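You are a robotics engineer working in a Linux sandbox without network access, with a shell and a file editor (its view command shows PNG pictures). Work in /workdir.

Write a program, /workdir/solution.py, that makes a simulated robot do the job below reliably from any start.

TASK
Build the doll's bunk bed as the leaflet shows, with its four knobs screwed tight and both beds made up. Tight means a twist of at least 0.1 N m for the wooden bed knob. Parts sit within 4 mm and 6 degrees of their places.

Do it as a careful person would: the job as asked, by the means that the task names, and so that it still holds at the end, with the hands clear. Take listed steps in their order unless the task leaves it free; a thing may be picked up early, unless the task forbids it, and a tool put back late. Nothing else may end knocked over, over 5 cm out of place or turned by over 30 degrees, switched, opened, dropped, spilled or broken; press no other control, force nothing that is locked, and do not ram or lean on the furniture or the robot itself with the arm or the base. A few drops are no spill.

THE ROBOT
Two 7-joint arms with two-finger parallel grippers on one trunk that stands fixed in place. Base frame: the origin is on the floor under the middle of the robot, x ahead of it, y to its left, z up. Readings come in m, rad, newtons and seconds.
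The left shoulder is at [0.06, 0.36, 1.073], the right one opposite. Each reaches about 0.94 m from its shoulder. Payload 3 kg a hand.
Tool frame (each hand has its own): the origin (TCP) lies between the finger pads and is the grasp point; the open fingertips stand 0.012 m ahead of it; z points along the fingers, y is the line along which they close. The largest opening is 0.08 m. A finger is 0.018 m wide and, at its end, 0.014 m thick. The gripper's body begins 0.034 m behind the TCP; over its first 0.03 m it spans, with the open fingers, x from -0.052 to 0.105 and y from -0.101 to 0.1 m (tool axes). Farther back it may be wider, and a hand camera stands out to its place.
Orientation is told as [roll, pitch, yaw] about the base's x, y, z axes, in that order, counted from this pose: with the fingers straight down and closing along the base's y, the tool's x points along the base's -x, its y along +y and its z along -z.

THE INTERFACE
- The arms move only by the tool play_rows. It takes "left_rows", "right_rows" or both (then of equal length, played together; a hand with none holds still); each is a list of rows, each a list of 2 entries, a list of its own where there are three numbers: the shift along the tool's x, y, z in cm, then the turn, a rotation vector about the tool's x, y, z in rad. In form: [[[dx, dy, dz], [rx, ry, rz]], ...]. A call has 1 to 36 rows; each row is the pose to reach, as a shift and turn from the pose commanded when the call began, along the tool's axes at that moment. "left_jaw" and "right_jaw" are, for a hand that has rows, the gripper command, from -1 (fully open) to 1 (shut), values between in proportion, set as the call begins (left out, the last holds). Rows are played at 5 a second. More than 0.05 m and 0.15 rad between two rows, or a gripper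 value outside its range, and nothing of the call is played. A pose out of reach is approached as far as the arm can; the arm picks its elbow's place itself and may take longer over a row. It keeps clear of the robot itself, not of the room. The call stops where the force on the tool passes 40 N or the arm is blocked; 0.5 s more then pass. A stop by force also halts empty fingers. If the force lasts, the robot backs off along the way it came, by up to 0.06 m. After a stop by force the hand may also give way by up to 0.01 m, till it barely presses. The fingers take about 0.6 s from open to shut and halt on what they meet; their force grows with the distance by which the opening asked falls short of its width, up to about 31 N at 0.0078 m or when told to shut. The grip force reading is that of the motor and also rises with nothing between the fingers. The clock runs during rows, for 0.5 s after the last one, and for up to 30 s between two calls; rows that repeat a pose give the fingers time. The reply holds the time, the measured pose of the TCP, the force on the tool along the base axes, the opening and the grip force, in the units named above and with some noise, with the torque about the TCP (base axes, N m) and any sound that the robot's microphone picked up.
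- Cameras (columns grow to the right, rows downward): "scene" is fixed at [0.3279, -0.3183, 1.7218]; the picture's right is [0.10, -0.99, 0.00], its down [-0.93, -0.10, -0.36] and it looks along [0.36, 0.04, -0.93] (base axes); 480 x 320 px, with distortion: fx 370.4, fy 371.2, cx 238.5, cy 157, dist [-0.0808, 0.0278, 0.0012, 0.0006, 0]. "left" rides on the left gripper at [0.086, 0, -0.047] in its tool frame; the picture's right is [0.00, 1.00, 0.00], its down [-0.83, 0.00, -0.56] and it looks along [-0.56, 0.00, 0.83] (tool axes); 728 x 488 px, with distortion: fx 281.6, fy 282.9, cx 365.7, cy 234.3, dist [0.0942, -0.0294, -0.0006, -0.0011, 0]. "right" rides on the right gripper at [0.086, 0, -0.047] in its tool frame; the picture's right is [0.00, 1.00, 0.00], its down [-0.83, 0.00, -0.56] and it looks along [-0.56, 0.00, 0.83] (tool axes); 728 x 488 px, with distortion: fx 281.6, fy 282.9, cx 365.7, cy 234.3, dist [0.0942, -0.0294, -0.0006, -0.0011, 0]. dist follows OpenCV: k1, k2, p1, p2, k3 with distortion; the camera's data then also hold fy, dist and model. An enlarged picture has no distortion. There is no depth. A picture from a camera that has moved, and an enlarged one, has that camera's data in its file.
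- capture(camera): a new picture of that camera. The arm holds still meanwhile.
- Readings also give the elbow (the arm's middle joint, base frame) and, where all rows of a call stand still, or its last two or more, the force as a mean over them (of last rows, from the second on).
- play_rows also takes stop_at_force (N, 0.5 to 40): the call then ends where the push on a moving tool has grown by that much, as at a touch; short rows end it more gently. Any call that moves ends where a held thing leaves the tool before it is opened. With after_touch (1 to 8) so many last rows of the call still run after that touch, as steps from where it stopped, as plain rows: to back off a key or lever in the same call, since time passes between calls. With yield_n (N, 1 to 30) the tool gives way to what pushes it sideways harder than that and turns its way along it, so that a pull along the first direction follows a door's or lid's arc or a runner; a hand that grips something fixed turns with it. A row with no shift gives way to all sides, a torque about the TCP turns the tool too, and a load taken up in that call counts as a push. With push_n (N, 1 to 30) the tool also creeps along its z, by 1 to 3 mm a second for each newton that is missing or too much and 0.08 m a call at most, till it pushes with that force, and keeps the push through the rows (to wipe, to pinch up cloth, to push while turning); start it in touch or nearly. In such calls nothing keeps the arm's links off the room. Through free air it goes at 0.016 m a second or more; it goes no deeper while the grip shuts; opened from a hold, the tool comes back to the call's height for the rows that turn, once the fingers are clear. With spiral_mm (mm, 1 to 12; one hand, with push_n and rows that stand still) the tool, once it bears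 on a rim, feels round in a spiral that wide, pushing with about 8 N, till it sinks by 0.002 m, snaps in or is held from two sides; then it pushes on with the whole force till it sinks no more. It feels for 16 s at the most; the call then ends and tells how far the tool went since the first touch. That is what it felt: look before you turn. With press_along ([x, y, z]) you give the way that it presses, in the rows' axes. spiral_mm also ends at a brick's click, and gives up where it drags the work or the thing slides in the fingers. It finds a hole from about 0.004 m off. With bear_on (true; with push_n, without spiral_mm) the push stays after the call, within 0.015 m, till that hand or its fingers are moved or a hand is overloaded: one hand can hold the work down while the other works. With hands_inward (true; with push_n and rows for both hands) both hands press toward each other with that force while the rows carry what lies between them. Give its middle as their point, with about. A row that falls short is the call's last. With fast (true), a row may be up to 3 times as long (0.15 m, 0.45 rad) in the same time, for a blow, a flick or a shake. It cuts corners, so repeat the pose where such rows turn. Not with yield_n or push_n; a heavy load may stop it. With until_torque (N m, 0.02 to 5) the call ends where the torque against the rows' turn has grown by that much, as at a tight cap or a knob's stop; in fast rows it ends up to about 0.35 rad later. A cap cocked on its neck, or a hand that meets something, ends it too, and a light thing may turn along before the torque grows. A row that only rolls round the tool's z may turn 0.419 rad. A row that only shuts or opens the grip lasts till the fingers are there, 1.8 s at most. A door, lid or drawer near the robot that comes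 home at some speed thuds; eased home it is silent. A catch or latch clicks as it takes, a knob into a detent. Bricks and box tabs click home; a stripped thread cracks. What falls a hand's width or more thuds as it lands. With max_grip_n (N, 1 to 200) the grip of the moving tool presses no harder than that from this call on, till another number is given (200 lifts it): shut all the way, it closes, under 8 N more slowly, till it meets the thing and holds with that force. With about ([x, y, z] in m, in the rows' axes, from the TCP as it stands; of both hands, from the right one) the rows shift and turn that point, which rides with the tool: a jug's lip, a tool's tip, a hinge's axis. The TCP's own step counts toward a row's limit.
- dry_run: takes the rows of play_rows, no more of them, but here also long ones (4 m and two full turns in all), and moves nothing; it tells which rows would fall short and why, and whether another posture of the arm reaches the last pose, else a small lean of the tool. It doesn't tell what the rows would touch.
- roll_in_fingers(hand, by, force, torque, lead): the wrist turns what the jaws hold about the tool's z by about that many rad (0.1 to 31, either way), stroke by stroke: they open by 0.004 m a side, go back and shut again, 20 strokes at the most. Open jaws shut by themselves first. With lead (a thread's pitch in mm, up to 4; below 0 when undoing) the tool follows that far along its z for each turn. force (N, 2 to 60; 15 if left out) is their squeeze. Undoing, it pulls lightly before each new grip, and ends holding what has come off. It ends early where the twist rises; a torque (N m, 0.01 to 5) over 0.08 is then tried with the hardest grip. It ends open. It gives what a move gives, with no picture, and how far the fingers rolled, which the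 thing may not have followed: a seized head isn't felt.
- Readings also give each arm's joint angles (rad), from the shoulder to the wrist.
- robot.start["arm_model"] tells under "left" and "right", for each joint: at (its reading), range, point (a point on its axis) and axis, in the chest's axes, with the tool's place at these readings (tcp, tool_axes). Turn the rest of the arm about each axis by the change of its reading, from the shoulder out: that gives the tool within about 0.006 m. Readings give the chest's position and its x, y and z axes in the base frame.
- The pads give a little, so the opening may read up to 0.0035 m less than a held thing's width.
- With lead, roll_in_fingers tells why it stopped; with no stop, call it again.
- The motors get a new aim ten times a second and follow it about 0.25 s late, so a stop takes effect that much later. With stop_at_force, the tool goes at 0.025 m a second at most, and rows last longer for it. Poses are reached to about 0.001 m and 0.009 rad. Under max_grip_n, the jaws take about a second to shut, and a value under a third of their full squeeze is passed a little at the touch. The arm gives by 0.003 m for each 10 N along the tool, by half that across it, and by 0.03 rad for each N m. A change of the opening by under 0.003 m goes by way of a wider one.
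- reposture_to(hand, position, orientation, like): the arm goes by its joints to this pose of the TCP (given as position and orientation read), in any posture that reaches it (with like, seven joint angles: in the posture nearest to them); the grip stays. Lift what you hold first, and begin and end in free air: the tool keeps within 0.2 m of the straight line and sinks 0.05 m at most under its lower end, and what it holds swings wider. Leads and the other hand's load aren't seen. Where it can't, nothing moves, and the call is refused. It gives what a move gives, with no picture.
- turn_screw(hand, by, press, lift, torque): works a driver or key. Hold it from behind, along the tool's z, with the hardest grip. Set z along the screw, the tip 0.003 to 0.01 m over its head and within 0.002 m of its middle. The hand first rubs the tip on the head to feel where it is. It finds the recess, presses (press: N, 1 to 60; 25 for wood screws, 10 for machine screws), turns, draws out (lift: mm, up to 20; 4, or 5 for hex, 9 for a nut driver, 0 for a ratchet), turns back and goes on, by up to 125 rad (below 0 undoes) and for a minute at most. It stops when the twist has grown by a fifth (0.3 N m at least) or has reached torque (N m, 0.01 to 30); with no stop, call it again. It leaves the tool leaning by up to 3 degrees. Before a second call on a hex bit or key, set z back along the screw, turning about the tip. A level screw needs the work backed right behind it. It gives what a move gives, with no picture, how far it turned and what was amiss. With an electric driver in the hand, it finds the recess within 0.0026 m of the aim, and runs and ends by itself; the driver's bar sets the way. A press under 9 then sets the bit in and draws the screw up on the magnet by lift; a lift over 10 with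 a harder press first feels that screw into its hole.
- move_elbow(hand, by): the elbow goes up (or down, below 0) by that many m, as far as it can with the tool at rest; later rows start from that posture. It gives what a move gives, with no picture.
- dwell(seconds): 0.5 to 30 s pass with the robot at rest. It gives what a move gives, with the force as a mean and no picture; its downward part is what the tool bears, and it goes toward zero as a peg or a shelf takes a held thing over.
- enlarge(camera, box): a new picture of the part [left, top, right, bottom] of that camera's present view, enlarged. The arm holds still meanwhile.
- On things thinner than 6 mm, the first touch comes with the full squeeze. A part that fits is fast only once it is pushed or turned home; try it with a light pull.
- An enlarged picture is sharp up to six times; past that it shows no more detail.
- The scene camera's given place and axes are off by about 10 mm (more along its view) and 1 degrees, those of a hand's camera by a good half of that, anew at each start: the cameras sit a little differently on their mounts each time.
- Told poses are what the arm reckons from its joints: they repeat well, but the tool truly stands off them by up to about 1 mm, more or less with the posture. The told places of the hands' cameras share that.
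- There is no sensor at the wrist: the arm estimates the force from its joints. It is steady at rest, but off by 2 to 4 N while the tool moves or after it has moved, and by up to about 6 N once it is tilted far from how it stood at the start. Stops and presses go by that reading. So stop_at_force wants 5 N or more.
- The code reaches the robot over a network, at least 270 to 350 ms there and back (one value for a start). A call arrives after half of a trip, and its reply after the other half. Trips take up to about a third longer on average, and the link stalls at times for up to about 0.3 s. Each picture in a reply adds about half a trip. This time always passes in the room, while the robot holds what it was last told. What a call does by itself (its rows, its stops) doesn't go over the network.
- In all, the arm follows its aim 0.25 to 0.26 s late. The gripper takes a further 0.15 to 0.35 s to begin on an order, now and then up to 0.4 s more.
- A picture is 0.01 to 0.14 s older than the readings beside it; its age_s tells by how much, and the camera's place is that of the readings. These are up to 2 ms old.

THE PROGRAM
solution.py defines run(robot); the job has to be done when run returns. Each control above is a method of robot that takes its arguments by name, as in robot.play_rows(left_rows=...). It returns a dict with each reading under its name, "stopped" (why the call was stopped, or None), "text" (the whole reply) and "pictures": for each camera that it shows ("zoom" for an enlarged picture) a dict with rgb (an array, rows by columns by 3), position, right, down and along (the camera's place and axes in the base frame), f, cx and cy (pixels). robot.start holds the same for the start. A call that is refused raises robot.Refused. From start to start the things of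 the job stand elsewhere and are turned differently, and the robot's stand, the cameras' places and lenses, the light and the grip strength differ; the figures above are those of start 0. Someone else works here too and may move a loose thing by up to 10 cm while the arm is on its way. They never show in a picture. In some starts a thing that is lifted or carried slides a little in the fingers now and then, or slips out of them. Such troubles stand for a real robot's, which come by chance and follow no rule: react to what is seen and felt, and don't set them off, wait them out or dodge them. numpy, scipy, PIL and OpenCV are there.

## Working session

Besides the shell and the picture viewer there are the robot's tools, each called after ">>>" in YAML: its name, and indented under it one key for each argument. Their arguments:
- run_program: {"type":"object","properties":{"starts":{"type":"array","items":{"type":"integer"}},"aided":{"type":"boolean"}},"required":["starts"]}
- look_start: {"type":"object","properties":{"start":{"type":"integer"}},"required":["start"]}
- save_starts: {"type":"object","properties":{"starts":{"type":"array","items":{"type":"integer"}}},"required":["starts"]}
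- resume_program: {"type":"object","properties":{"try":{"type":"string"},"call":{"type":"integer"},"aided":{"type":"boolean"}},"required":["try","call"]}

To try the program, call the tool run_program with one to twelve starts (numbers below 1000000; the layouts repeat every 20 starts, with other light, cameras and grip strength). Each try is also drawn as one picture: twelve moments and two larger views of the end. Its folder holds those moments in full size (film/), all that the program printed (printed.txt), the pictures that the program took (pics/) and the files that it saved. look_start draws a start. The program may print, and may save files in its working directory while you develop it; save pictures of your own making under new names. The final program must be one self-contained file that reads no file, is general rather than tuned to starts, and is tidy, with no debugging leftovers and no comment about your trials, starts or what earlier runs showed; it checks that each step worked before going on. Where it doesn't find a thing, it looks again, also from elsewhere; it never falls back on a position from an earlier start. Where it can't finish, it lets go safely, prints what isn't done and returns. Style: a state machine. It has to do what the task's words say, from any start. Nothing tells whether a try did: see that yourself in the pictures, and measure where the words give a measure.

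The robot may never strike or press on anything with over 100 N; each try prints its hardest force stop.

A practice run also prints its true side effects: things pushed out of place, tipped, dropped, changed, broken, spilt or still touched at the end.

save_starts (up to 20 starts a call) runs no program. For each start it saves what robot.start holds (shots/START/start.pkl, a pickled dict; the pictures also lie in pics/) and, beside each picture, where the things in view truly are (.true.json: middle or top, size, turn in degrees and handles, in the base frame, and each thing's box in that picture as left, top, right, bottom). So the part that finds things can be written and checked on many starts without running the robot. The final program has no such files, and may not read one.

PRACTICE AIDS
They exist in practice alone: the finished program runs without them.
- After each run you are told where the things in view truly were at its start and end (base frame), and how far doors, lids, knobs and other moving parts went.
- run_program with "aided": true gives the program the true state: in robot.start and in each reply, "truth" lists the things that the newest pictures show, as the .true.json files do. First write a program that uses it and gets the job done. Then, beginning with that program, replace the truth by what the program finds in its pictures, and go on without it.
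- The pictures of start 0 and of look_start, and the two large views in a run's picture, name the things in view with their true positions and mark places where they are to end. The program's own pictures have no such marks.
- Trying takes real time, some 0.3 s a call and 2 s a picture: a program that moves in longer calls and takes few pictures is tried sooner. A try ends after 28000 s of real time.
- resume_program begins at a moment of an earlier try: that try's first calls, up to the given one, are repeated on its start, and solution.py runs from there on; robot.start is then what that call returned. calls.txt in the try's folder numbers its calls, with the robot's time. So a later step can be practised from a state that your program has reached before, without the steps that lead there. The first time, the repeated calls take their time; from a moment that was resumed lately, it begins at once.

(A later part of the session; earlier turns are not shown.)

```bash
cd /workdir && sed -n 331,640p src/d_*.py; cat src/z_dev.py
```

```text
        return plan_route(self.right, relief, part.kind, part.pose, self.goal, upright=part.kind is KNOB)

    def choose(self):
        self.steps = [step for step in self.steps if step.base is not BOARD]
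        if self.slack_knobs and self.step.kind is not KNOB:
            return self.tighten_knobs
        if not self.steps:
            return self.inspect
        if not self.candidates():
            return self.survey
        for part in self.candidates():
            route = self.route(part)
            if route:
                return self.begin(part, *route)
        return self.clear_way

    def clear_way(self):
        """Sets aside a loose part that leaves the fingers no room at the one that is needed."""
        for part, other in itertools.product(self.candidates(), self.loose):
            near = difference(part.pose, other.pose)[0] < part.model.radius + other.model.radius + 40
            if other is not part and near and not other.holder and self.route(part, without=other):
                relief = Relief(self.board, [thing for thing in self.standing if thing is not other])
                for aside in Relief(self.board, self.standing).set_downs(other.kind):
                    route = plan_set_down(self.right, relief, other.kind, other.pose, aside)
                    if route:
                        return self.begin(other, *route)
        raise Trouble(f"there is no way to take the {self.step.kind.name}")

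    def begin(self, part, move, end):
        self.part, self.move = part, move
        if not np.allclose(end, self.goal):
            self.steps.insert(0, Step(part.kind, BOARD, inverse(self.board.pose) @ end))
        return self.approach

    def approach(self):
        """Goes over the part and looks whether it is still there."""
        part, expected = self.part, self.part.pose
        self.travel(self.right, part.pose @ self.move.hold @ self.move.skew @ BACK_OFF, 28, self.move.opening)
        if self.follow_part([self.look()], part) < (0.55 if part.holder or self.tries else 0.8):
            raise Trouble(f"the {part.kind.name} is not where it was")
        distance, angle = difference(expected, part.pose)
        return self.grasp if distance < 6 and angle < 6 else self.choose

    def grasp(self):
        arm, part = self.right, self.part
        pick = part.pose @ self.move.hold @ self.move.skew
        behind = pick @ BACK_OFF
        arm.move(raised(behind, max(0, arm.pose[2, 3] - behind[2, 3] - 10)))
        if arm.feel_to(behind, pick) and difference(arm.pose, pick)[0] > 3:
            raise Trouble(f"the fingers met something over the {part.kind.name}")
        arm.set_fingers(0, max_grip_n=part.kind.squeeze)
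        if abs(arm.opening - self.move.width + 0.7) > 2.5:
            self.let_go(self.move.opening)
            raise Trouble(f"the fingers missed the {part.kind.name}")
        grip = self.move.skew @ inverse(arm.pose) @ part.pose
        self.grip = shift(y=-place(grip, self.move.point)[1]) @ grip
        self.loose.remove(part)
        part.holder = None
        arm.move(raised(arm.pose, 30), stride=10)
        return self.carry

    def let_go(self, opening):
        arm = self.right
        arm.set_fingers(opening)
        self.grip = None
        if lean(arm.pose) > 10:
            arm.move(arm.pose @ BACK_OFF, stride=4)

    def put_pose(self, height=0.0):
        """The tool's pose that has the held part at its goal, or some height above it."""
        return raised(self.goal @ self.move.twin @ inverse(self.grip), height)

    def carry(self):
        self.still_held()
        aside = self.step.stand_off * (-1 if self.move.point[1] > 0 else 1) * self.goal[:3, 1]
        self.travel(self.right, shift(*aside) @ self.put_pose(self.step.depth + 6), gap=8)
        return self.align

    def align(self):
        """Brings the part just over its place, by looking at both in the same picture."""
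        arm, step = self.right, self.step
        for _ in range(4):
            self.still_held()
            views = [self.look()]
            self.follow_held(views)
            if step.base is not BOARD:
                if self.follow_bed(views, self.base(step.base), self.goal[:3, 3]) < (0.55 if self.tries else 0.65):
                    raise Trouble("the bed is not where it was")
            over = self.put_pose(step.depth + 6)
            distance, angle = difference(arm.pose, over)
            if distance < 5 and angle < 3:
                return self.seat
            height = max(arm.pose[2, 3] - over[2, 3], 0)
            arm.move(raised(over, height), stride=15)
            if height > 2 and arm.feel_to(over):
                raise Trouble(f"the {self.part.kind.name} met something over its place")
            if step.stand_off:
                return self.seat
        raise Trouble(f"the {self.part.kind.name} does not come to rest over its place")

    def seat(self):
        arm, step = self.right, self.step
        room = arm.clearance(Relief(self.board, self.standing), self.put_pose(), hand_points(self.move.parting))
        short = np.clip(FINGER_GAP + 1 - room, 0, step.kind.fall)
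        over, firm = self.put_pose(step.depth + 3), (step.pegged or step.kind is KNOB) and not short
        arm.follow(arm.path(arm.pose, over, 2.0) + arm.path(over, self.put_pose(-3 if firm else short), 4.0),
                   stop_at_force=6)
        for feeling_round in ({}, {"spiral_mm": 2.5}):
            if step.pegged and arm.pose[2, 3] > self.put_pose(short + 2.5)[2, 3]:
                arm.press(9, rows=10, **feeling_round)
        self.still_held()
        if arm.pose[2, 3] > self.put_pose(max(short + 2.5, 3, step.depth / 2))[2, 3]:
            raise Trouble(f"the {step.kind.name} does not go in")
        return self.run_down if step.kind is KNOB and step.base is not BOARD else self.release

    def run_down(self):
        """Screws the knob most of the way down, which takes too little twist to move the bed."""
        arm = self.right
        arm.roll(arm.attitude(arm.pose)[2] + WRIST_RANGE, STROKE_SINK + 0.5)
        for _ in range(FREE_STROKES - 1):
            arm.roll(-STROKE, wait=3, lift=self.goal[2, 3] + 12 - arm.pose[2, 3], opening=KNOB_OPENING)
            if arm.roll(STROKE, STROKE_SINK, wait=3, opening=0):
                break
        return self.release

    def release(self):
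        part = self.part
        part.pose = self.goal @ self.move.twin
        (self.loose if self.step.base is BOARD else self.built).append(part)
        self.let_go(self.move.parting)
        self.rise(self.right)
        if self.step.base is not BOARD:
            return self.check
        self.loose.remove(part)
        self.tries += 1
        return self.survey if self.tries < MOST_TRIES else self.give_up

    def sits_right(self, views, part, step):
        """Fits a part that was put in its place; a pegged one that is near enough counts as being there exactly."""
        pegged = step.pegged or part.kind is KNOB
        goal = raised(self.base(step.base).pose @ step.place, -FREE_STROKES * STROKE_SINK * (part.kind is KNOB))
        part.pose = expected = min((goal @ twin for twin in part.model.twins),
                                   key=lambda pose: difference(pose, part.pose)[1])
        support = fit(views, self.scene, [part], (1, 1, 2, 1, 1, 3) if pegged else (5, 5, 1, 1, 1, 5))
        distance, angle = difference(expected, part.pose)
        if support < 0.55 or distance > (4.5 if part.kind is KNOB else 3) or angle > 4:
            return False
        if pegged:
            part.pose = expected
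        return True

    def take_back(self, part):
        self.built.remove(part)
        self.loose.append(part)
        self.part = part
        raise Trouble(f"the {part.kind.name} does not sit right")

    def check(self):
        """Looks whether the part sits as it should, and if it seems not to, again from farther off."""
        part, step = self.part, self.step
        views = [self.look()]
        if self.follow_bed(views, self.base(step.base), part.pose[:3, 3]) < 0.55 or not self.sits_right(views, part, step):
            views = self.bed_views()
            self.check_bed(views)
            if not self.sits_right(views, part, step):
                self.take_back(part)
        if part.kind is KNOB:
            self.slack_knobs.append((part, step))
        self.placed.append((part, self.steps.pop(0)))
        self.tries = 0
        return self.choose

    def inspect(self):
        """Looks at the finished bed from two sides; what is out of place on the top bunk is done again."""
        views = self.bed_views()
        self.check_bed(views)
        for part, step in self.placed[::-1]:
            if step.base is UPPER_FRAME and part.kind is not KNOB and not self.sits_right(views, part, step):
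                self.placed.remove((part, step))
                self.steps.append(step)
                self.take_back(part)
        return self.finish

    # -- states: tightening

    def hold_bed(self, arm, end):
        """Presses on the rail at the head end (-1) or the foot end (1), leaning away from the other hand."""
        frame = self.base(UPPER_FRAME)
        touch = frame.pose @ tool_pose((81.6 * end, 0, 29), 90 + 90 * end, -20)
        self.travel(arm, touch, 10, opening=0)
        if arm is self.right:
            before = frame.pose
            if self.follow_bed([self.look()], frame, frame.pose[:3, 3]) < 0.6:
                raise Trouble("the bed is not where it was")
            touch = frame.pose @ inverse(before) @ touch
        if not arm.feel_to(raised(touch, -6), force=6) or difference(arm.pose, touch)[0] > 5:
            raise Trouble(f"the {arm.side} hand does not feel the bed")
        arm.press(10, rows=6, bear_on=True)

    def take_knob(self, arm, point, wrist, squeeze):
        """Lets go of a knob, turns the wrist back and grips it anew."""
        arm.roll(arm.attitude(arm.pose)[2] - wrist, wait=3, lift=2, opening=KNOB_OPENING)
        arm.move(arm.upright(point, wrist))
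        arm.set_fingers(0, max_grip_n=squeeze)
        if abs(arm.opening - 21.3) > 2.5:
            raise Trouble("the fingers missed a knob")

    def is_tight(self, arm, point):
        self.take_knob(arm, point, 0, FIRM_SQUEEZE)
        reply = arm.call("roll_in_fingers", hand=arm.side, by=1.0, force=FIRM_SQUEEZE, torque=TIGHT)
        return "rose to the torque" in (reply["stopped"] or "")

    def tighten(self, arm, knob, step):
        """Screws a knob down till the lightly shut fingers slip, and then tight.

        On its way down it drags its post round as far as the socket lets it. So it is backed off once, which drags
        the post the other way; the post is set square, and pressed down while the knob is tightened.
        """
        frame = self.base(UPPER_FRAME)
        over_seat = *step.place[:2, 3], KNOB_SEAT + 17.5
        self.travel(arm, arm.upright(place(frame.pose, over_seat), WRIST_RANGE), 10, KNOB_OPENING + 6)
        if arm is self.right:
            self.follow_bed([self.look()], frame, place(frame.pose, over_seat))
        point = place(frame.pose, over_seat)
        grip = arm.upright(point, WRIST_RANGE)
        arm.move(raised(grip, arm.pose[2, 3] - grip[2, 3] - 4))
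        if arm.feel_to(grip) and difference(arm.pose, grip)[0] > 3:
            raise Trouble("the fingers met something over a knob")
        for strokes in (4, 2, 2):
            for _ in range(strokes):
                self.take_knob(arm, point, WRIST_RANGE, LIGHT_SQUEEZE)
                arm.roll(STROKE, STROKE_SINK)
            self.take_knob(arm, point, 30, FIRM_SQUEEZE)
            arm.roll(-BACK_TURN, stride=8)
            arm.roll(POST_PLAY, stride=2.1)
            arm.play([(0, 0, 4.5, 0, 0, 0)])
            arm.roll(BACK_TURN + 30, stride=8)
            if self.is_tight(arm, point):
                knob.pose = frame.pose @ shift(*step.place[:2, 3], KNOB_SEAT)
                return
        raise Trouble("a knob does not get tight")

    def tighten_knobs(self):
        """One hand keeps the bed from turning while the other tightens the two knobs at the far end."""
        for worker, helper, end in ((self.right, self.left, 1), (self.left, self.right, -1)):
            knobs = [(knob, step) for knob, step in self.slack_knobs if step.place[0, 3] * end > 0]
            if not knobs:
                continue
            self.travel(self.right, self.right.upright(place(self.base(UPPER_FRAME).pose, (130, 0, 70)), 90))
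            try:
                self.hold_bed(helper, -end)
                for knob, step in knobs:
                    self.tighten(worker, knob, step)
                    self.slack_knobs.remove((knob, step))
            finally:
                worker.set_fingers(KNOB_OPENING)
                self.rise(worker)
                self.rise(helper)
        self.park(self.left)
        self.tries = 0
        return self.choose

    # -- states: trouble, and the end

    def recover(self):
        arm = self.right
        if not self.built:
            return self.find_board
        if self.grip is not None and arm.holds(self.move.width):
            self.rise(arm)
            self.check_bed(self.overview())
            return self.carry
        if self.grip is not None:
            below = Relief(self.board, self.standing).gap(arm.pose @ self.grip, self.part.model.points)
            self.part.pose, self.grip = raised(arm.pose @ self.grip, -max(below, 0)), None
        arm.set_fingers(min(arm.opening + 8, 80))
        self.rise(arm)
        self.park(self.left)
        return self.survey

    def give_up(self):
        print("Not done:", ", ".join([step.kind.name for step in self.steps if step.base is not BOARD]
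                                     + ["tightening a knob"] * len(self.slack_knobs)))
        arm = self.right
        if self.grip is not None and arm.holds(self.move.width):
            spot = next(Relief(self.board, self.standing).free_places(1))
            corners = place(arm.pose @ self.grip, self.part.model.corners)
            down = shift(*(spot[:3, 3] - (*corners.mean(0)[:2], corners[:, 2].min()))) @ arm.pose
            self.travel(arm, down)
            arm.feel_to(down)
            arm.set_fingers(80)
        for arm in (self.left, self.right):
            self.park(arm)

    def finish(self):
        self.park(self.right)
        print("The bunk bed is built.")


def run(robot):
    Job(robot).run()


# ======================================================== development only
import pickle, time, os, sys, traceback
np.set_printoptions(precision=1, suppress=True, linewidth=220)
KINDS={k.name:k for k in (BOARD,LOWER_FRAME,UPPER_FRAME,MATTRESS,BLUE_PILLOW,PURPLE_PILLOW,POST,KNOB,LADDER,GUARD_RAIL)}
BP=shift(647,-222.5,729)@turn(z=-45)
def rel(p,base=None):
    q=inverse(BP if base is None else base)@p; return np.r_[q[:3,3],rotation_vector(q)]
LOG=open('log.txt','w'); TRUTH=open('truth.pkl','wb'); DEV={'n':0,'job':None,'pic':0,'fit':0,'truth':None}
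def log(*a): print(*a,file=LOG,flush=True)
def pack(t): 
    if t is None: return None
    name=t.kind.name if t.kind else next(('H',k.name) for k in KINDS.values() if k.holder is t.model)
    return (name,t.pose)
def pstep(s): return LEAFLET.index(s) if s in LEAFLET else (s.kind.name,s.place)
def ustep(s): return LEAFLET[s] if isinstance(s,int) else Step(KINDS[s[0]],BOARD,s[1])
def dump(job,state):
    things=[job.board]+job.standing+([job.part] if job.part and job.part not in job.standing else [])
    ix=lambda t: None if t is None else things.index(t)
    d=dict(state=state,things=[pack(t) for t in things],holder=[ix(t.holder) if t else None for t in things],holders=[ix(t) for t in job.holders],loose=[ix(t) for t in job.loose],built=[ix(t) for t in job.built],
       part=ix(job.part),steps=[pstep(s) for s in job.steps],slack=[(ix(k),pstep(s)) for k,s in job.slack_knobs],placed=[(ix(k),pstep(s)) for k,s in job.placed],grip=job.grip,move=None if job.move is None else dict(job.move.__dict__),
       corr=job.right.correction,gains=job.right.gains,readings={k:v for k,v in job.right.readings.items() if k not in('pictures','truth')},tries=job.tries,n=DEV['n'],extra={k:v for k,v in job.__dict__.items() if isinstance(v,(int,float,bool,str))})
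    return d
def restore(job,d):
    T=[Thing(KINDS[n[1]].holder,p) if isinstance(n,tuple) else Thing(KINDS[n].model,p,KINDS[n]) for n,p in d['things']]
    for t,h in zip(T,d['holder']): t.holder=None if h is None else T[h]
    job.board=T[0]; job.holders,job.loose,job.built=([T[i] for i in d[k]] for k in('holders','loose','built'))
    job.part=None if d['part'] is None else T[d['part']]; job.steps=[ustep(s) for s in d['steps']]; job.slack_knobs=[(T[k],ustep(s)) for k,s in d['slack']]
    job.placed=[(T[k],ustep(s)) for k,s in d.get('placed',[])]
    job.grip=d['grip']; job.move=None if d['move'] is None else Move(**{'skew':np.eye(4),**d['move']}); job.right.correction=d['corr']; job.right.gains=d['gains']; job.__dict__.update(d['extra']); DEV['n']=d['n']
_call=Arm.call
def call(self,control,**a):
    DEV['n']+=1
    try: r=_call(self,control,**a)
    except Trouble as e: log('   REFUSED',e); raise
    tr=''
    if 'truth' in r:
        T=DEV['truth']=r['truth']; T=T['things'] if isinstance(T,dict) else T; job=DEV['job']
        pickle.dump((DEV['n'],r.get('t'),T),TRUTH); TRUTH.flush()
        if job.grip is not None and self is job.right and control=='capture':
            c=place(self.pose@job.grip,job.part.model.middle); sz=np.ptp(job.part.model.corners,axis=0).max()
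            C=[x for x in T if 'centre' in x and abs(1000*max(x['size'])-sz)<4]
            if C:
                x=min(C,key=lambda x:np.linalg.norm(1000*np.array(x['centre'])-c))
                log('      TRUE held',x['name'],'off in tool',(1000*np.array(x['centre'])-c)@self.pose[:3,:3],'tilt',x.get('tilt'),'yaw',x.get('yaw'))
        if job.slack_knobs and job.steps[0].kind is not KNOB:
            def near(name):
                C=[x for x in T if name in x['name'] and 'centre' in x]
                return min(C,key=lambda x:np.linalg.norm(1000*np.array(x['centre'][:2])-self.pose[:2,3]))['yaw'] if C else np.nan
            tr='post/knob %.0f/%.0f fr %.0f'%(near('post')-near('upper'),(near('knob')-near('upper')+180)%360-180,near('upper'))
    if control not in('capture','enlarge'):
        ex=[l[:150] for l in r['text'].split('\n') if not l.startswith(('stops so far','left_','right_','chest','t:','right joints','left joints','stopped')) and l.strip()]
        rows=a.get(self.side+'_rows',[])
        log(f"   #{DEV['n']} t={r.get('t')} {self.side[0]} {control if control!='play_rows' else len(rows)}",{k:(round(v,2) if isinstance(v,float) else v) for k,v in a.items() if not k.endswith('rows') and k!='press_along'},rel(self.pose)[:3],'wr',round(self.attitude(self.pose)[2]),'q7',r[self.side+'_joint angles'][6],'w',round(self.opening,1),'g',r[self.side+'_finger_force'],'F',r[self.side+'_ft_force'],'Tz',r[self.side+'_torque'][2],tr,(r['stopped'] or '')[:130],ex or '')
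    return r
Arm.call=call
_view=Arm.view
def view(self,picture):
    v=_view(self,picture); v.n=DEV['n']; v.raw=picture; v.tool=self.pose; v.opening=self.opening
    pickle.dump(dict(pic={**picture,'rgb':cv2.imencode('.png',picture['rgb'])[1]},tool=self.pose,opening=self.opening,truth=DEV['truth']),open(f'v{v.n:03d}.pkl','wb'))
    return v
Arm.view=view
def mark(v,scene,things):
    im=getattr(v,'drawn',None)
    if im is None: im=v.drawn=np.ascontiguousarray(v.rgb.clip(0,255).astype(np.uint8))
    o=outline(v,scene+[x for x in things if x not in scene],things)
    if len(o[0]):
        off,tr,den=match_edges(v,*o,0.4)
        for p,d,w,x in zip(v.project(o[0])[0],off,tr,den):
            cv2.circle(im,tuple(np.round(p*16).astype(int)),12,(0,255,0) if w>0.2 and abs(d)<1.5 else (255,0,0) if x else (255,255,0),-1,cv2.LINE_AA,4)
    cv2.imwrite(f'v{v.n:03d}.jpg',im[::-1,::-1,::-1])
_fit=fit
def fit(views,scene,things,*a,**k):
    p0=things[0].pose; s=_fit(views,scene,things,*a,**k)
    if things[0].kind:
        who=sys._getframe(1).f_code.co_name; t=things[0]; job=DEV['job']
        log(f'      fit {who} {t.kind.name} v{[v.n for v in views]} sup {s:.2f}',rel(t.pose),'moved',rel(t.pose,p0))
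        if len(views)<3:
            for v in views: mark(v,scene,things)
    return s
_fh=Job.follow_held
def follow_held(self,views):
    g=self.grip; s=_fh(self,views); c=self.part.model.middle
    log(f'      held {self.part.kind.name} v{[v.n for v in views]} sup {s:.2f}',rel(self.part.pose),'slid',place(self.grip,c)-place(g,c),rotation_vector(self.grip@inverse(g)))
    v=views[0]; scr=v.screens.pop(); mark(v,self.scene,[self.part]); v.screens.append(scr); return s
Job.follow_held=follow_held
_bm=best_match
def best_match(views,scene,model,plan,*a,**k):
    r=_bm(views,scene,model,plan,*a,**k)
    log('      match',next((x.name for x in KINDS.values() if x.model is model),'composite'),round(r[0],2),round(r[1],2),rel(r[2])); return r
_cal=calibrate
def calibrate(*a):
    r=_cal(*a); log('      calibrate',rel(r[0],np.eye(4)),rel(r[1]),round(r[2],2)); return r
RESUME=None; STOP=None
def run(robot):
    start=robot.start
    class R:
        Refused=robot.Refused
        def __getattr__(s,k): return getattr(robot,k)
    r=R(); d=None
    if RESUME and start.get('t',1)>0:
        d=pickle.load(open(RESUME,'rb')); r.start={**d['readings'],**{k:v for k,v in start.items() if k!='pictures'},'pictures':{}}
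    job=DEV['job']=Job(r)
    if d: restore(job,d)
    for name in 'find_board calibrate_camera survey choose approach grasp carry align seat run_down release check tighten_knobs recover give_up finish inspect clear_way'.split():
        if not hasattr(job,name): continue
        def wrap(f,name):
            def g():
                log(f"== {name} after call {DEV['n']} step {job.steps[0].kind.name if job.steps else None}/{len(job.steps)} cpu {time.process_time():.0f}")
                if job.built: pickle.dump(dump(job,name),open(f"s{DEV['n']:03d}_{name}.pkl",'wb'))
                if STOP and STOP(job,name): return None
                try: return f()
                except Trouble as e: log('TROUBLE',e); raise
            g.__name__=name; return g
        setattr(job,name,wrap(getattr(job,name),name))
    if d: job.find_board_,job.find_board=job.find_board,getattr(job,d['state'])
    try: job.run()
    except Exception: log(traceback.format_exc()); raise
    print('t',job.right.readings['t'],'calls',DEV['n'],'cpu',round(time.process_time()))
```

```bash
cd /workdir && cut -c1-260 runs/022_start7/log.txt | head -50; cat dev/x2.py; cat dev/t.py
```

```text
SCENARIO 1 [(0, 'flip'), (1, 'end'), (2, 'lift'), (3, 'mid'), (4, 'lift'), (5, 'lift')]
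== find_board after call 0 step mattress/15 cpu 1
   #1 t=3.5 l 14 {} [-685.5  264.8  373.9] wr 28 q7 -0.115 w 80.0 g 0.0 F [-0.5, 1.0, 1.4] Tz 0.06   
== calibrate_camera after call 1 step mattress/15 cpu 5
   #2 t=10.7 r 10 {} [-180.5   -0.4  267.8] wr -30 q7 -0.168 w 80.0 g 0.1 F [-0.8, -0.1, 1.8] Tz 0.06   
   #4 t=13.6 r 8 {} [ 50.6  -0.2 266.6] wr -9 q7 -0.49 w 80.0 g 0.1 F [-1.7, 0.8, 0.0] Tz 0.11   
   #6 t=16.3 r 7 {} [232.3  -1.8 267.5] wr 2 q7 -0.773 w 80.0 g 0.1 F [-0.7, 1.1, 0.6] Tz 0.09   ['right hand out of reach, approached as far as the arm can: row 5 (row 5: the arm is stretched; short by 0.008 m and 0.0 rad)']
   #7 t=17.4 r 1 {} [233.6  -2.3 268.1] wr 2 q7 -0.77 w 80.0 g 0.1 F [-0.6, 1.5, -0.3] Tz 0.06   ['right hand out of reach, approached as far as the arm can: row 1 (row 1: the arm is stretched; short by 0.007 m and 0.0 rad)']
TROUBLE the right hand did not arrive: it fell short
== recover after call 7 step mattress/15 cpu 5
== find_board after call 7 step mattress/15 cpu 5
== calibrate_camera after call 7 step mattress/15 cpu 9
   #8 t=22.1 r 3 {} [234.1  -2.3 267.5] wr 2 q7 -0.771 w 80.0 g 0.0 F [0.2, 0.8, -0.5] Tz 0.0   ['right hand out of reach, approached as far as the arm can: row 1 (row 1: the arm is stretched; short by 0.006 m and 0.0 rad)']
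   #9 t=23.1 r 1 {} [234.9  -2.8 267.1] wr 3 q7 -0.789 w 80.0 g 0.1 F [-0.4, 0.4, 1.7] Tz -0.16   ['right hand out of reach, approached as far as the arm can: row 1 (row 1: the arm is stretched; short by 0.006 m and 0.0 rad)']
TROUBLE the right hand did not arrive: it fell short
== recover after call 9 step mattress/15 cpu 9
== find_board after call 9 step mattress/15 cpu 9
== calibrate_camera after call 9 step mattress/15 cpu 13
   #10 t=28.1 r 3 {} [234.8  -2.7 267.3] wr 3 q7 -0.789 w 80.0 g 0.0 F [-1.1, 0.7, 2.0] Tz -0.15   ['right hand out of reach, approached as far as the arm can: row 1 (row 1: the arm is stretched; short by 0.006 m and 0.0 rad)']
   #11 t=29.1 r 1 {} [235.4  -2.6 267.2] wr 2 q7 -0.784 w 80.0 g 0.1 F [-0.8, -0.2, 0.8] Tz -0.11   ['right hand out of reach, approached as far as the arm can: row 1 (row 1: the arm is stretched; short by 0.006 m and 0.0 rad)']
TROUBLE the right hand did not arrive: it fell short
== recover after call 11 step mattress/15 cpu 13
== find_board after call 11 step mattress/15 cpu 13
== calibrate_camera after call 11 step mattress/15 cpu 17
   #12 t=34.2 r 3 {} [235.5  -2.8 266.6] wr 3 q7 -0.785 w 80.0 g 0.1 F [0.9, 0.0, 1.1] Tz -0.08   ['right hand out of reach, approached as far as the arm can: row 1 (row 1: the arm is stretched; short by 0.005 m and 0.0 rad)']
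   #13 t=35.2 r 1 {} [235.5  -3.  267.1] wr 3 q7 -0.787 w 80.0 g 0.1 F [1.1, 0.6, 1.0] Tz 0.0   ['right hand out of reach, approached as far as the arm can: row 1 (row 1: the arm is stretched; short by 0.005 m and 0.0 rad)']
TROUBLE the right hand did not arrive: it fell short
== recover after call 13 step mattress/15 cpu 17
== find_board after call 13 step mattress/15 cpu 17
== calibrate_camera after call 13 step mattress/15 cpu 21
   #14 t=40.6 r 3 {} [235.5  -3.3 266.9] wr 2 q7 -0.78 w 80.0 g 0.1 F [1.3, 0.3, 0.9] Tz -0.07   ['right hand out of reach, approached as far as the arm can: row 1 (row 1: the arm is stretched; short by 0.005 m and 0.0 rad)']
   #15 t=41.7 r 1 {} [235.5  -3.3 266.9] wr 2 q7 -0.78 w 80.0 g 0.2 F [0.9, 0.2, 0.8] Tz -0.02   ['right hand out of reach, approached as far as the arm can: row 1 (row 1: the arm is stretched; short by 0.005 m and 0.0 rad)']
TROUBLE the right hand did not arrive: it fell short
== recover after call 15 step mattress/15 cpu 21
== find_board after call 15 step mattress/15 cpu 21
== calibrate_camera after call 15 step mattress/15 cpu 26
   #16 t=47.2 r 3 {} [236.7  -4.1 266.7] wr 2 q7 -0.784 w 80.0 g 0.0 F [0.1, 1.2, 1.8] Tz 0.08   ['right hand out of reach, approached as far as the arm can: row 1 (row 1: the arm is stretched; short by 0.005 m and 0.0 rad)']
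   #17 t=48.2 r 1 {} [236.7  -4.  266.7] wr 2 q7 -0.784 w 80.0 g 0.0 F [-0.1, 0.9, 1.7] Tz 0.05   ['right hand out of reach, approached as far as the arm can: row 1 (row 1: the arm is stretched; short by 0.005 m and 0.0 rad)']
TROUBLE the right hand did not arrive: it fell short
== give_up after call 17 step mattress/15 cpu 26
GIVEUP mattress
== choose after call 17 step blue pillow/14 cpu 26
== survey after call 17 step blue pillow/14 cpu 26
   #18 t=49.2 r 3 {} [236.7  -4.  266.9] wr 3 q7 -0.796 w 80.0 g 0.0 F [-0.5, 1.3, 0.6] Tz 0.01   ['right hand out of reach, approached as far as the arm can: row 1 (row 1: the arm is stretched; short by 0.005 m and 0.0 rad)']
   #19 t=50.2 r 1 {} [236.3  -2.8 266.8] wr 3 q7 -0.794 w 80.0 g 0.0 F [-0.7, 1.0, 0.5] Tz 0.12   ['right hand out of reach, approached as far as the arm can: row 1 (row 1: the arm is stretched; short by 0.005 m and 0.0 rad)']
   #21 t=53.4 r 7 {} [ 50.2  -0.3 268.2] wr -10 q7 -0.524 w 80.0 g 0.0 F [-1.5, 0.3, 1.0] Tz 0.1   
   #23 t=56.4 r 8 {} [-180.1   -0.2  267.2] wr -30 q7 -0.19 w 80.0 g 0.2 F [-1.5, 0.7, 0.8] Tz 0.01   
Traceback (most recent call last):
  File "solution.py", line 1790, in run
    try: job.run()
STOP=lambda job,name: job.right.readings["t"]>TLIM
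TLIM=560; MOST_TRIES=6; FREE_STROKES=0
L_=LEAFLET
SC=[[(0,'mid'),(1,'high'),(2,'lift'),(3,'lift'),(4,'mid'),(5,'end')],
    [(0,'flip'),(1,'end'),(2,'lift'),(3,'mid'),(4,'lift'),(5,'lift')],
    [(0,'end'),(1,'flip'),(2,'end'),(3,'lift'),(4,'lift'),(5,'mid')],
    [(2,'lift'),(3,'lift'),(4,'lift'),(5,'lift'),(0,'tilt')],
    [(2,'lift'),(3,None),(4,None),(5,None),(6,'mid'),(7,'tilt'),(8,'mid'),(9,'end')],
    [(2,None),(3,'lift'),(4,None),(5,None),(6,'end'),(7,'end'),(8,'tilt'),(9,'lift')],
    [(2,None),(3,None),(4,None),(5,None),(6,'tilt'),(7,'mid'),(8,'flip'),(9,'tilt')],
    [(2,None),(3,None),(4,None),(5,None),(6,None),(11,'end'),(13,'lift'),(14,'lift')],
    [(2,None),(3,None),(4,None),(5,None),(6,None),(13,'lift'),(14,'lift'),(11,'mid')],
    [(2,None),(3,None),(4,None),(5,None),(6,None),(11,None),(13,'mid'),(14,'end'),(12,'end')],
    [(2,None),(3,None),(4,None),(5,None),(6,None),(13,None),(14,'lift'),(11,'flip')],
    [(2,None),(3,None),(4,None),(5,None),(6,None),(14,'mid'),(13,'end'),(12,'mid')]]
_init=Job.__init__
def init(self,robot):
    _init(self,robot); x=float(robot.start['pictures']['scene']['position'][0])
    i=int(np.argmin([abs(k-x) for k in KEYS])); log('SCENARIO',i,SC[i])
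    DEV['drops']={id(L_[n]):m for n,m in SC[i] if m}; DEV['rng']=np.random.default_rng(i+SEED)
    mine=[L_[n] for n,_ in SC[i]]; self.steps=mine+[s for s in L_ if s not in mine]; DEV['mine']=mine
Job.__init__=init
_choose=Job.choose
def choose(self):
    self.slack_knobs=[]
    real=[s for s in self.steps if s.base is not BOARD]
    if not real or real[0] not in DEV['mine']: return self.finish
    return _choose(self)
Job.choose=choose
Job.run_down=lambda self: self.release
_carry=Job.carry
def carry(self):
    mode=DEV['drops'].pop(id(self.step),None); arm=self.right; rng=DEV['rng']; k=self.part.kind
    if mode and arm.holds(self.move.width):
        a=rng.uniform(0,2*np.pi); d=np.array([np.cos(a),np.sin(a),0])
        if k in(LADDER,GUARD_RAIL): d=BP[:3,1]*(1 if k is LADDER else rng.choice([-1,1]))
        p=arm.pose; about=lambda p,v: shift(*p[:3,3])@turn(*v)@shift(*-p[:3,3])@p
        if mode=='lift': arm.move(about(shift(*(d*5))@p,np.cross(Z,d)*(5 if k is LADDER else 2)))
        elif mode=='high': arm.move(raised(p,80))
        elif mode in('tilt','flip'):
            ax=p[:3,0] if k in(MATTRESS,UPPER_FRAME) else p[:3,1]
            q=raised(p,30 if mode=='tilt' else 70); arm.move(q); ang=(25 if mode=='tilt' else 45)
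            arm.move(next(r for r in(about(q,ax*ang),about(q,-ax*ang),q) if arm.reaches(r) and arm.clearance(Relief(self.board,self.standing),r,hand_points(80))>8 or r is q))
        else:
            end=self.put_pose(self.step.depth+8); path=arm.path(p,end,10)
            self.travel(arm,shift(*(d*10))@end if mode=='end' else raised(path[int(rng.uniform(.35,.8)*len(path))],25),gap=8)
        log('DROP',k.name,mode,rel(arm.pose@self.grip)); arm.set_fingers(self.move.width+14)
    return _carry(self)
Job.carry=carry
_gu=Job.give_up
def give_up(self):
    log('GIVEUP',self.step.kind.name)
    if self.grip is not None and self.right.holds(self.move.width): _gu(self)
    self.grip=None; self.steps=[s for s in self.steps if s.base is not BOARD]; s=self.steps.pop(0); self.tries=0
    if s.kind is UPPER_FRAME: return None
    if self.missing(s.kind)<0 and self.part in self.loose: self.loose.remove(self.part); self.holders.append(self.part)
    return self.choose
Job.give_up=give_up
_sv=Job.survey
def survey(self):
    try: return _sv(self)
    except Trouble: self.tries+=2; raise
Job.survey=survey
_cw=Job.clear_way
def clear_way(self):
    try: return _cw(self)
    except Trouble: self.tries+=2; raise
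Job.clear_way=clear_way
import sys,pickle,glob,importlib,os,time
import numpy as np, cv2
os.chdir('/tmp')
for f in sorted(glob.glob('/workdir/src/[a-z]_*.py')): exec(compile(open(f).read(),f,'exec'))
os.chdir('/workdir')
fit=_fit
np.set_printoptions(precision=2,suppress=True,linewidth=200)
ST0=pickle.load(open('/workdir/shots/0/start.pkl','rb'))
def loadjob(run,pat):
    f=sorted(glob.glob(f'/workdir/runs/{run}/s{pat}*.pkl'))[0]; d=pickle.load(open(f,'rb'))
    class R: start={**d['readings'],'pictures':{}}; Refused=Exception
    job=Job(R); restore(job,d); DEV['job']=job; return job
def loadview(run,n,job):
    d=pickle.load(open(f'/workdir/runs/{run}/v{n:03d}.pkl','rb')); p=dict(d['pic']); p['rgb']=cv2.imdecode(p['rgb'],1)
    v=View(p,job.right.correction,job.right.gains,[Thing(Model(finger_shapes(d['opening'])),d['tool'])]); v.n=n; v.tool=d['tool']; v.truth=d['truth']; v.opening=d['opening']
    if job.grip is not None: v.screens.append(Thing(job.part.model,d['tool']@job.grip))
    return v
def draw(v,scene,things,reach=0.4):
    im=np.ascontiguousarray(v.rgb.clip(0,255).astype(np.uint8))
    scene=scene+[t for t in things if t not in scene]
    o=outline(v,scene,things)
    if len(o[0]):
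        off,tr,den=match_edges(v,*o,reach); px=v.project(o[0])[0]
        for p,n,d,t,x in zip(px,o[1],off,tr,den):
            c=(0,255,0) if t>0.2 and abs(d)<1.5 else (255,0,0) if x else (255,255,0)
            cv2.circle(im,tuple(np.round(p*16).astype(int)),12,c,-1,cv2.LINE_AA,4)
    return im[::-1,::-1,::-1]
def sheet(ims,cols=2,name='m1',size=(728,488)):
    ims=[cv2.resize(np.ascontiguousarray(i),size) for i in ims]
    while len(ims)%cols: ims.append(ims[0]*0)
    cv2.imwrite(f'/workdir/pics/{name}.png',np.vstack([np.hstack(ims[i:i+cols]) for i in range(0,len(ims),cols)]))
```

```bash
cd /workdir && for s in 6 8 9 10 11 13 14 15 18 19; do echo "--- $s"; grep -E "^(DROP|GIVEUP|TROUBLE|SCEN)|^== (check|survey|finish)" runs/022_start$s/log.txt | sed 's/ cpu.*//; s/after call //; s/  */ /g' | cut -c1-90 | tr '\n' '|' | cut -c1-2600; echo; done
```

```text
--- 6
SCENARIO 0 [(0, 'mid'), (1, 'high'), (2, 'lift'), (3, 'lift'), (4, 'mid'), (5, 'end')]|TROUBLE the mattress is not where it was|== survey 21 step mattress/15|DROP mattress mid [91.6 8.4 59.5 0.1 -0.2 -0.3]|TROUBLE the mattress slipped out of the fingers|== survey 44 step mattress/15|== check 69 step mattress/15|DROP blue pillow high [ 350.7 -16.1 108.3 -0.2 -0.1 -179.8]|TROUBLE the blue pillow slipped out of the fingers|== survey 80 step blue pillow/14|== check 98 step blue pillow/14|DROP post lift [-160.3 116. 31.1 -1.7 1.6 -0.2]|TROUBLE the post slipped out of the fingers|== survey 109 step post/13|== check 135 step post/13|DROP post lift [-219.9 113.5 32.3 0.9 1.9 -0.2]|TROUBLE the post slipped out of the fingers|== survey 146 step post/12|== check 172 step post/12|DROP post mid [-44.1 36.5 67.3 0.1 -0.2 -0.3]|TROUBLE the post slipped out of the fingers|== survey 183 step post/11|== check 209 step post/11|==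 survey 210 step post/10|TROUBLE no post is to be seen|== survey 231 step post/10|TROUBLE no post is to be seen|

--- 8
SCENARIO 2 [(0, 'end'), (1, 'flip'), (2, 'end'), (3, 'lift'), (4, 'lift'), (5, 'mid')]|TROUBLE the mattress is not where it was|== survey 21 step mattress/15|DROP mattress end [-8.3 36.5 49.2 -0. 0. -0.3]|TROUBLE the mattress slipped out of the fingers|== survey 43 step mattress/15|TROUBLE the bed is not to be seen|== survey 57 step mattress/15|TROUBLE the bed is not to be seen|GIVEUP mattress|DROP blue pillow flip [ 364.2 -15.3 105.3 68.9 0.2 -166.1]|TROUBLE the blue pillow slipped out of the fingers|== survey 80 step blue pillow/14|TROUBLE the bed is not where it was|TROUBLE the bed is not where it was|TROUBLE the bed is not where it was|TROUBLE the bed is not where it was|TROUBLE the bed is not to be seen|GIVEUP blue pillow|TROUBLE there is no way to take the post|== survey 135 step post/13|TROUBLE the bed is not to be seen|GIVEUP post|DROP post lift [-158.1 112.1 32.5 0.7 1.8 -0.6]|TROUBLE the post slipped out of the fingers|== survey 151 step post/12|TROUBLE the bed is not to be seen|== survey 165 step post/12|TROUBLE the bed is not to be seen|GIVEUP post|TROUBLE the post is not where it was|== survey 181 step post/11|TROUBLE the bed is not to be seen|== survey 195 step post/11|TROUBLE the bed is not to be seen|GIVEUP post|DROP post mid [ 4.7 74.8 68. 0.5 -0. -0.2]|TROUBLE the post slipped out of the fingers|== survey 217 step post/10|

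--- 9
SCENARIO 3 [(2, 'lift'), (3, 'lift'), (4, 'lift'), (5, 'lift'), (0, 'tilt')]|DROP post lift [-158.8 115.4 32.3 -1.9 0.6 -0.6]|TROUBLE the post slipped out of the fingers|== survey 26 step post/15|== check 49 step post/15|DROP post lift [-219.3 115.9 32.3 -1.4 -1.5 -0.4]|TROUBLE the post slipped out of the fingers|== survey 60 step post/14|== check 84 step post/14|DROP post lift [-276.6 113.6 33.2 0.9 2.1 -0.1]|TROUBLE the post slipped out of the fingers|== survey 95 step post/13|== check 118 step post/13|DROP post lift [-339.4 112. 32.5 1.8 -0.7 -0.5]|TROUBLE the post slipped out of the fingers|== survey 129 step post/12|TROUBLE no post is to be seen|== survey 150 step post/12|TROUBLE no post is to be seen|GIVEUP post|DROP mattress tilt [226.2 -7.5 62.1 24.8 -0.1 0.3]|TROUBLE the mattress slipped out of the fingers|== survey 180 step mattress/11|== check 205 step mattress/11|== finish 206 step blue pillow/10|

--- 10
SCENARIO 4 [(2, 'lift'), (3, None), (4, None), (5, None), (6, 'mid'), (7, 'tilt'), (8, 'mi|DROP post lift [-159.4 115.3 31.2 -0.5 1.8 -0.6]|TROUBLE the post slipped out of the fingers|== survey 26 step post/15|== check 49 step post/15|== check 61 step post/14|== check 73 step post/13|== check 85 step post/12|DROP upper frame mid [ 51.8 43.5 147.6 0.1 0.1 -0.3]|TROUBLE the upper frame slipped out of the fingers|== survey 96 step upper frame/11|TROUBLE no upper frame is to be seen|== survey 117 step upper frame/11|TROUBLE no upper frame is to be seen|GIVEUP upper frame|

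--- 11
SCENARIO 5 [(2, None), (3, 'lift'), (4, None), (5, None), (6, 'end'), (7, 'end'), (8, 'til|== check 27 step post/15|DROP post lift [-218.5 113.2 31.8 0.7 1.7 -0.2]|TROUBLE the post slipped out of the fingers|== survey 38 step post/14|== check 61 step post/14|== check 73 step post/13|== check 85 step post/12|DROP upper frame end [ 9. 27.4 146.8 -0. 0.1 -0.1]|TROUBLE the upper frame slipped out of the fingers|== survey 96 step upper frame/11|TROUBLE the bed is not to be seen|== survey 110 step upper frame/11|TROUBLE the bed is not to be seen|GIVEUP upper frame|

--- 13
SCENARIO 7 [(2, None), (3, None), (4, None), (5, None), (6, None), (11, 'end'), (13, 'lift|== check 27 step post/15|== check 39 step post/14|== check 51 step post/13|== check 65 step post/12|== check 78 step upper frame/11|DROP mattress end [ 1.3 19.8 147.4 -0. 0.2 0.5]|TROUBLE the mattress slipped out of the fingers|== survey 89 step mattress/10|== check 114 step mattress/10|DROP ladder lift [-308.7 -93.5 29.4 -4.9 0. -0.5]|TROUBLE the ladder slipped out of the fingers|== survey 125 step ladder/9|== survey 148 step ladder/10|TROUBLE the ladder does not go in|TROUBLE the ladder does not go in|TROUBLE the ladder does not go in|TROUBLE the ladder does not go in|GIVEUP ladder|

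--- 14
SCENARIO 8 [(2, None), (3, None), (4, None), (5, None), (6, None), (13, 'lift'), (14, 'lif|== check 27 step post/15|== check 39 step post/14|== check 51 step post/13|== check 63 step post/12|== check 76 step upper frame/11|DROP ladder lift [-310.7 -94.4 28.8 -4.9 0.2 -0.2]|TROUBLE the ladder slipped out of the fingers|== survey 87 step ladder/10|== survey 114 step ladder/11|TROUBLE the fingers missed the ladder|== survey 136 step ladder/10|TROUBLE the ladder does not go in|TROUBLE the ladder does not go in|TROUBLE the ladder does not go in|GIVEUP ladder|TROUBLE the right hand did not arrive: it fell short|

--- 15
SCENARIO 9 [(2, None), (3, None), (4, None), (5, None), (6, None), (11, None), (13, 'mid')|== check 27 step post/15|== check 39 step post/14|== check 51 step post/13|== check 67 step post/12|== check 81 step upper frame/11|== check 95 step mattress/10|DROP ladder mid [-128.2 -48.8 47.4 0. 0. -0.9]|TROUBLE the ladder slipped out of the fingers|== survey 106 step ladder/9|== check 132 step ladder/9|DROP guard rail end [-23.7 6.4 151.6 0.1 -0. 179.4]|TROUBLE the guard rail slipped out of the fingers|== survey 143 step guard rail/8|TROUBLE no guard rail is to be seen|== survey 164 step guard rail/8|TROUBLE no guard rail is to be seen|GIVEUP guard rail|DROP purple pillow end [ -51.6 23.4 151. 0.5 -0.4 -179.9]|TROUBLE the purple pillow slipped out of the fingers|== survey 193 step purple pillow/7|TROUBLE the purple pillow does not go in|TROUBLE the purple pillow does not go in|

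--- 18
SCENARIO 10 [(2, None), (3, None), (4, None), (5, None), (6, None), (13, None), (14, 'lift|== check 27 step post/15|== check 39 step post/14|== check 53 step post/13|== check 65 step post/12|== check 78 step upper frame/11|== check 91 step ladder/10|DROP guard rail lift [-173.9 -81.8 30.5 0.1 3.6 -179.2]|TROUBLE the guard rail slipped out of the fingers|== survey 102 step guard rail/9|== survey 125 step guard rail/10|TROUBLE the guard rail is not where it was|== survey 141 step guard rail/9|== check 166 step guard rail/9|DROP mattress flip [224.6 4.5 108.1 45.5 0.1 0.2]|TROUBLE the mattress slipped out of the fingers|== survey 178 step mattress/8|== check 204 step mattress/8|== finish 211 step mattress/7|

--- 19
SCENARIO 11 [(2, None), (3, None), (4, None), (5, None), (6, None), (14, 'mid'), (13, 'end|== check 27 step post/15|== check 39 step post/14|== check 53 step post/13|== check 67 step post/12|== check 84 step upper frame/11|DROP guard rail mid [-76.6 -31.1 129.7 -0.2 -0.2 179.7]|TROUBLE the guard rail slipped out of the fingers|== survey 95 step guard rail/10|TROUBLE there is no way to take the guard rail|== survey 109 step guard rail/10|TROUBLE there is no way to take the guard rail|GIVEUP guard rail|DROP ladder end [ 55.7 1.1 140. -0. 0.1 0.2]|TROUBLE the ladder slipped out of the fingers|== survey 131 step ladder/9|== check 155 step ladder/9|DROP purple pillow mid [ 35.6 -2.6 150. -0.3 0.4 -179.5]|TROUBLE the purple pillow slipped out of the fingers|== survey 166 step purple pillow/8|TROUBLE the fingers missed the purple pillow|== survey 186 step purple pillow/8|TROUBLE the fingers missed the purple pillow|== survey 206 step purple pillow/8|TROUBLE the fingers missed the purple pillow|== survey 226 step purple pillow/8|
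```

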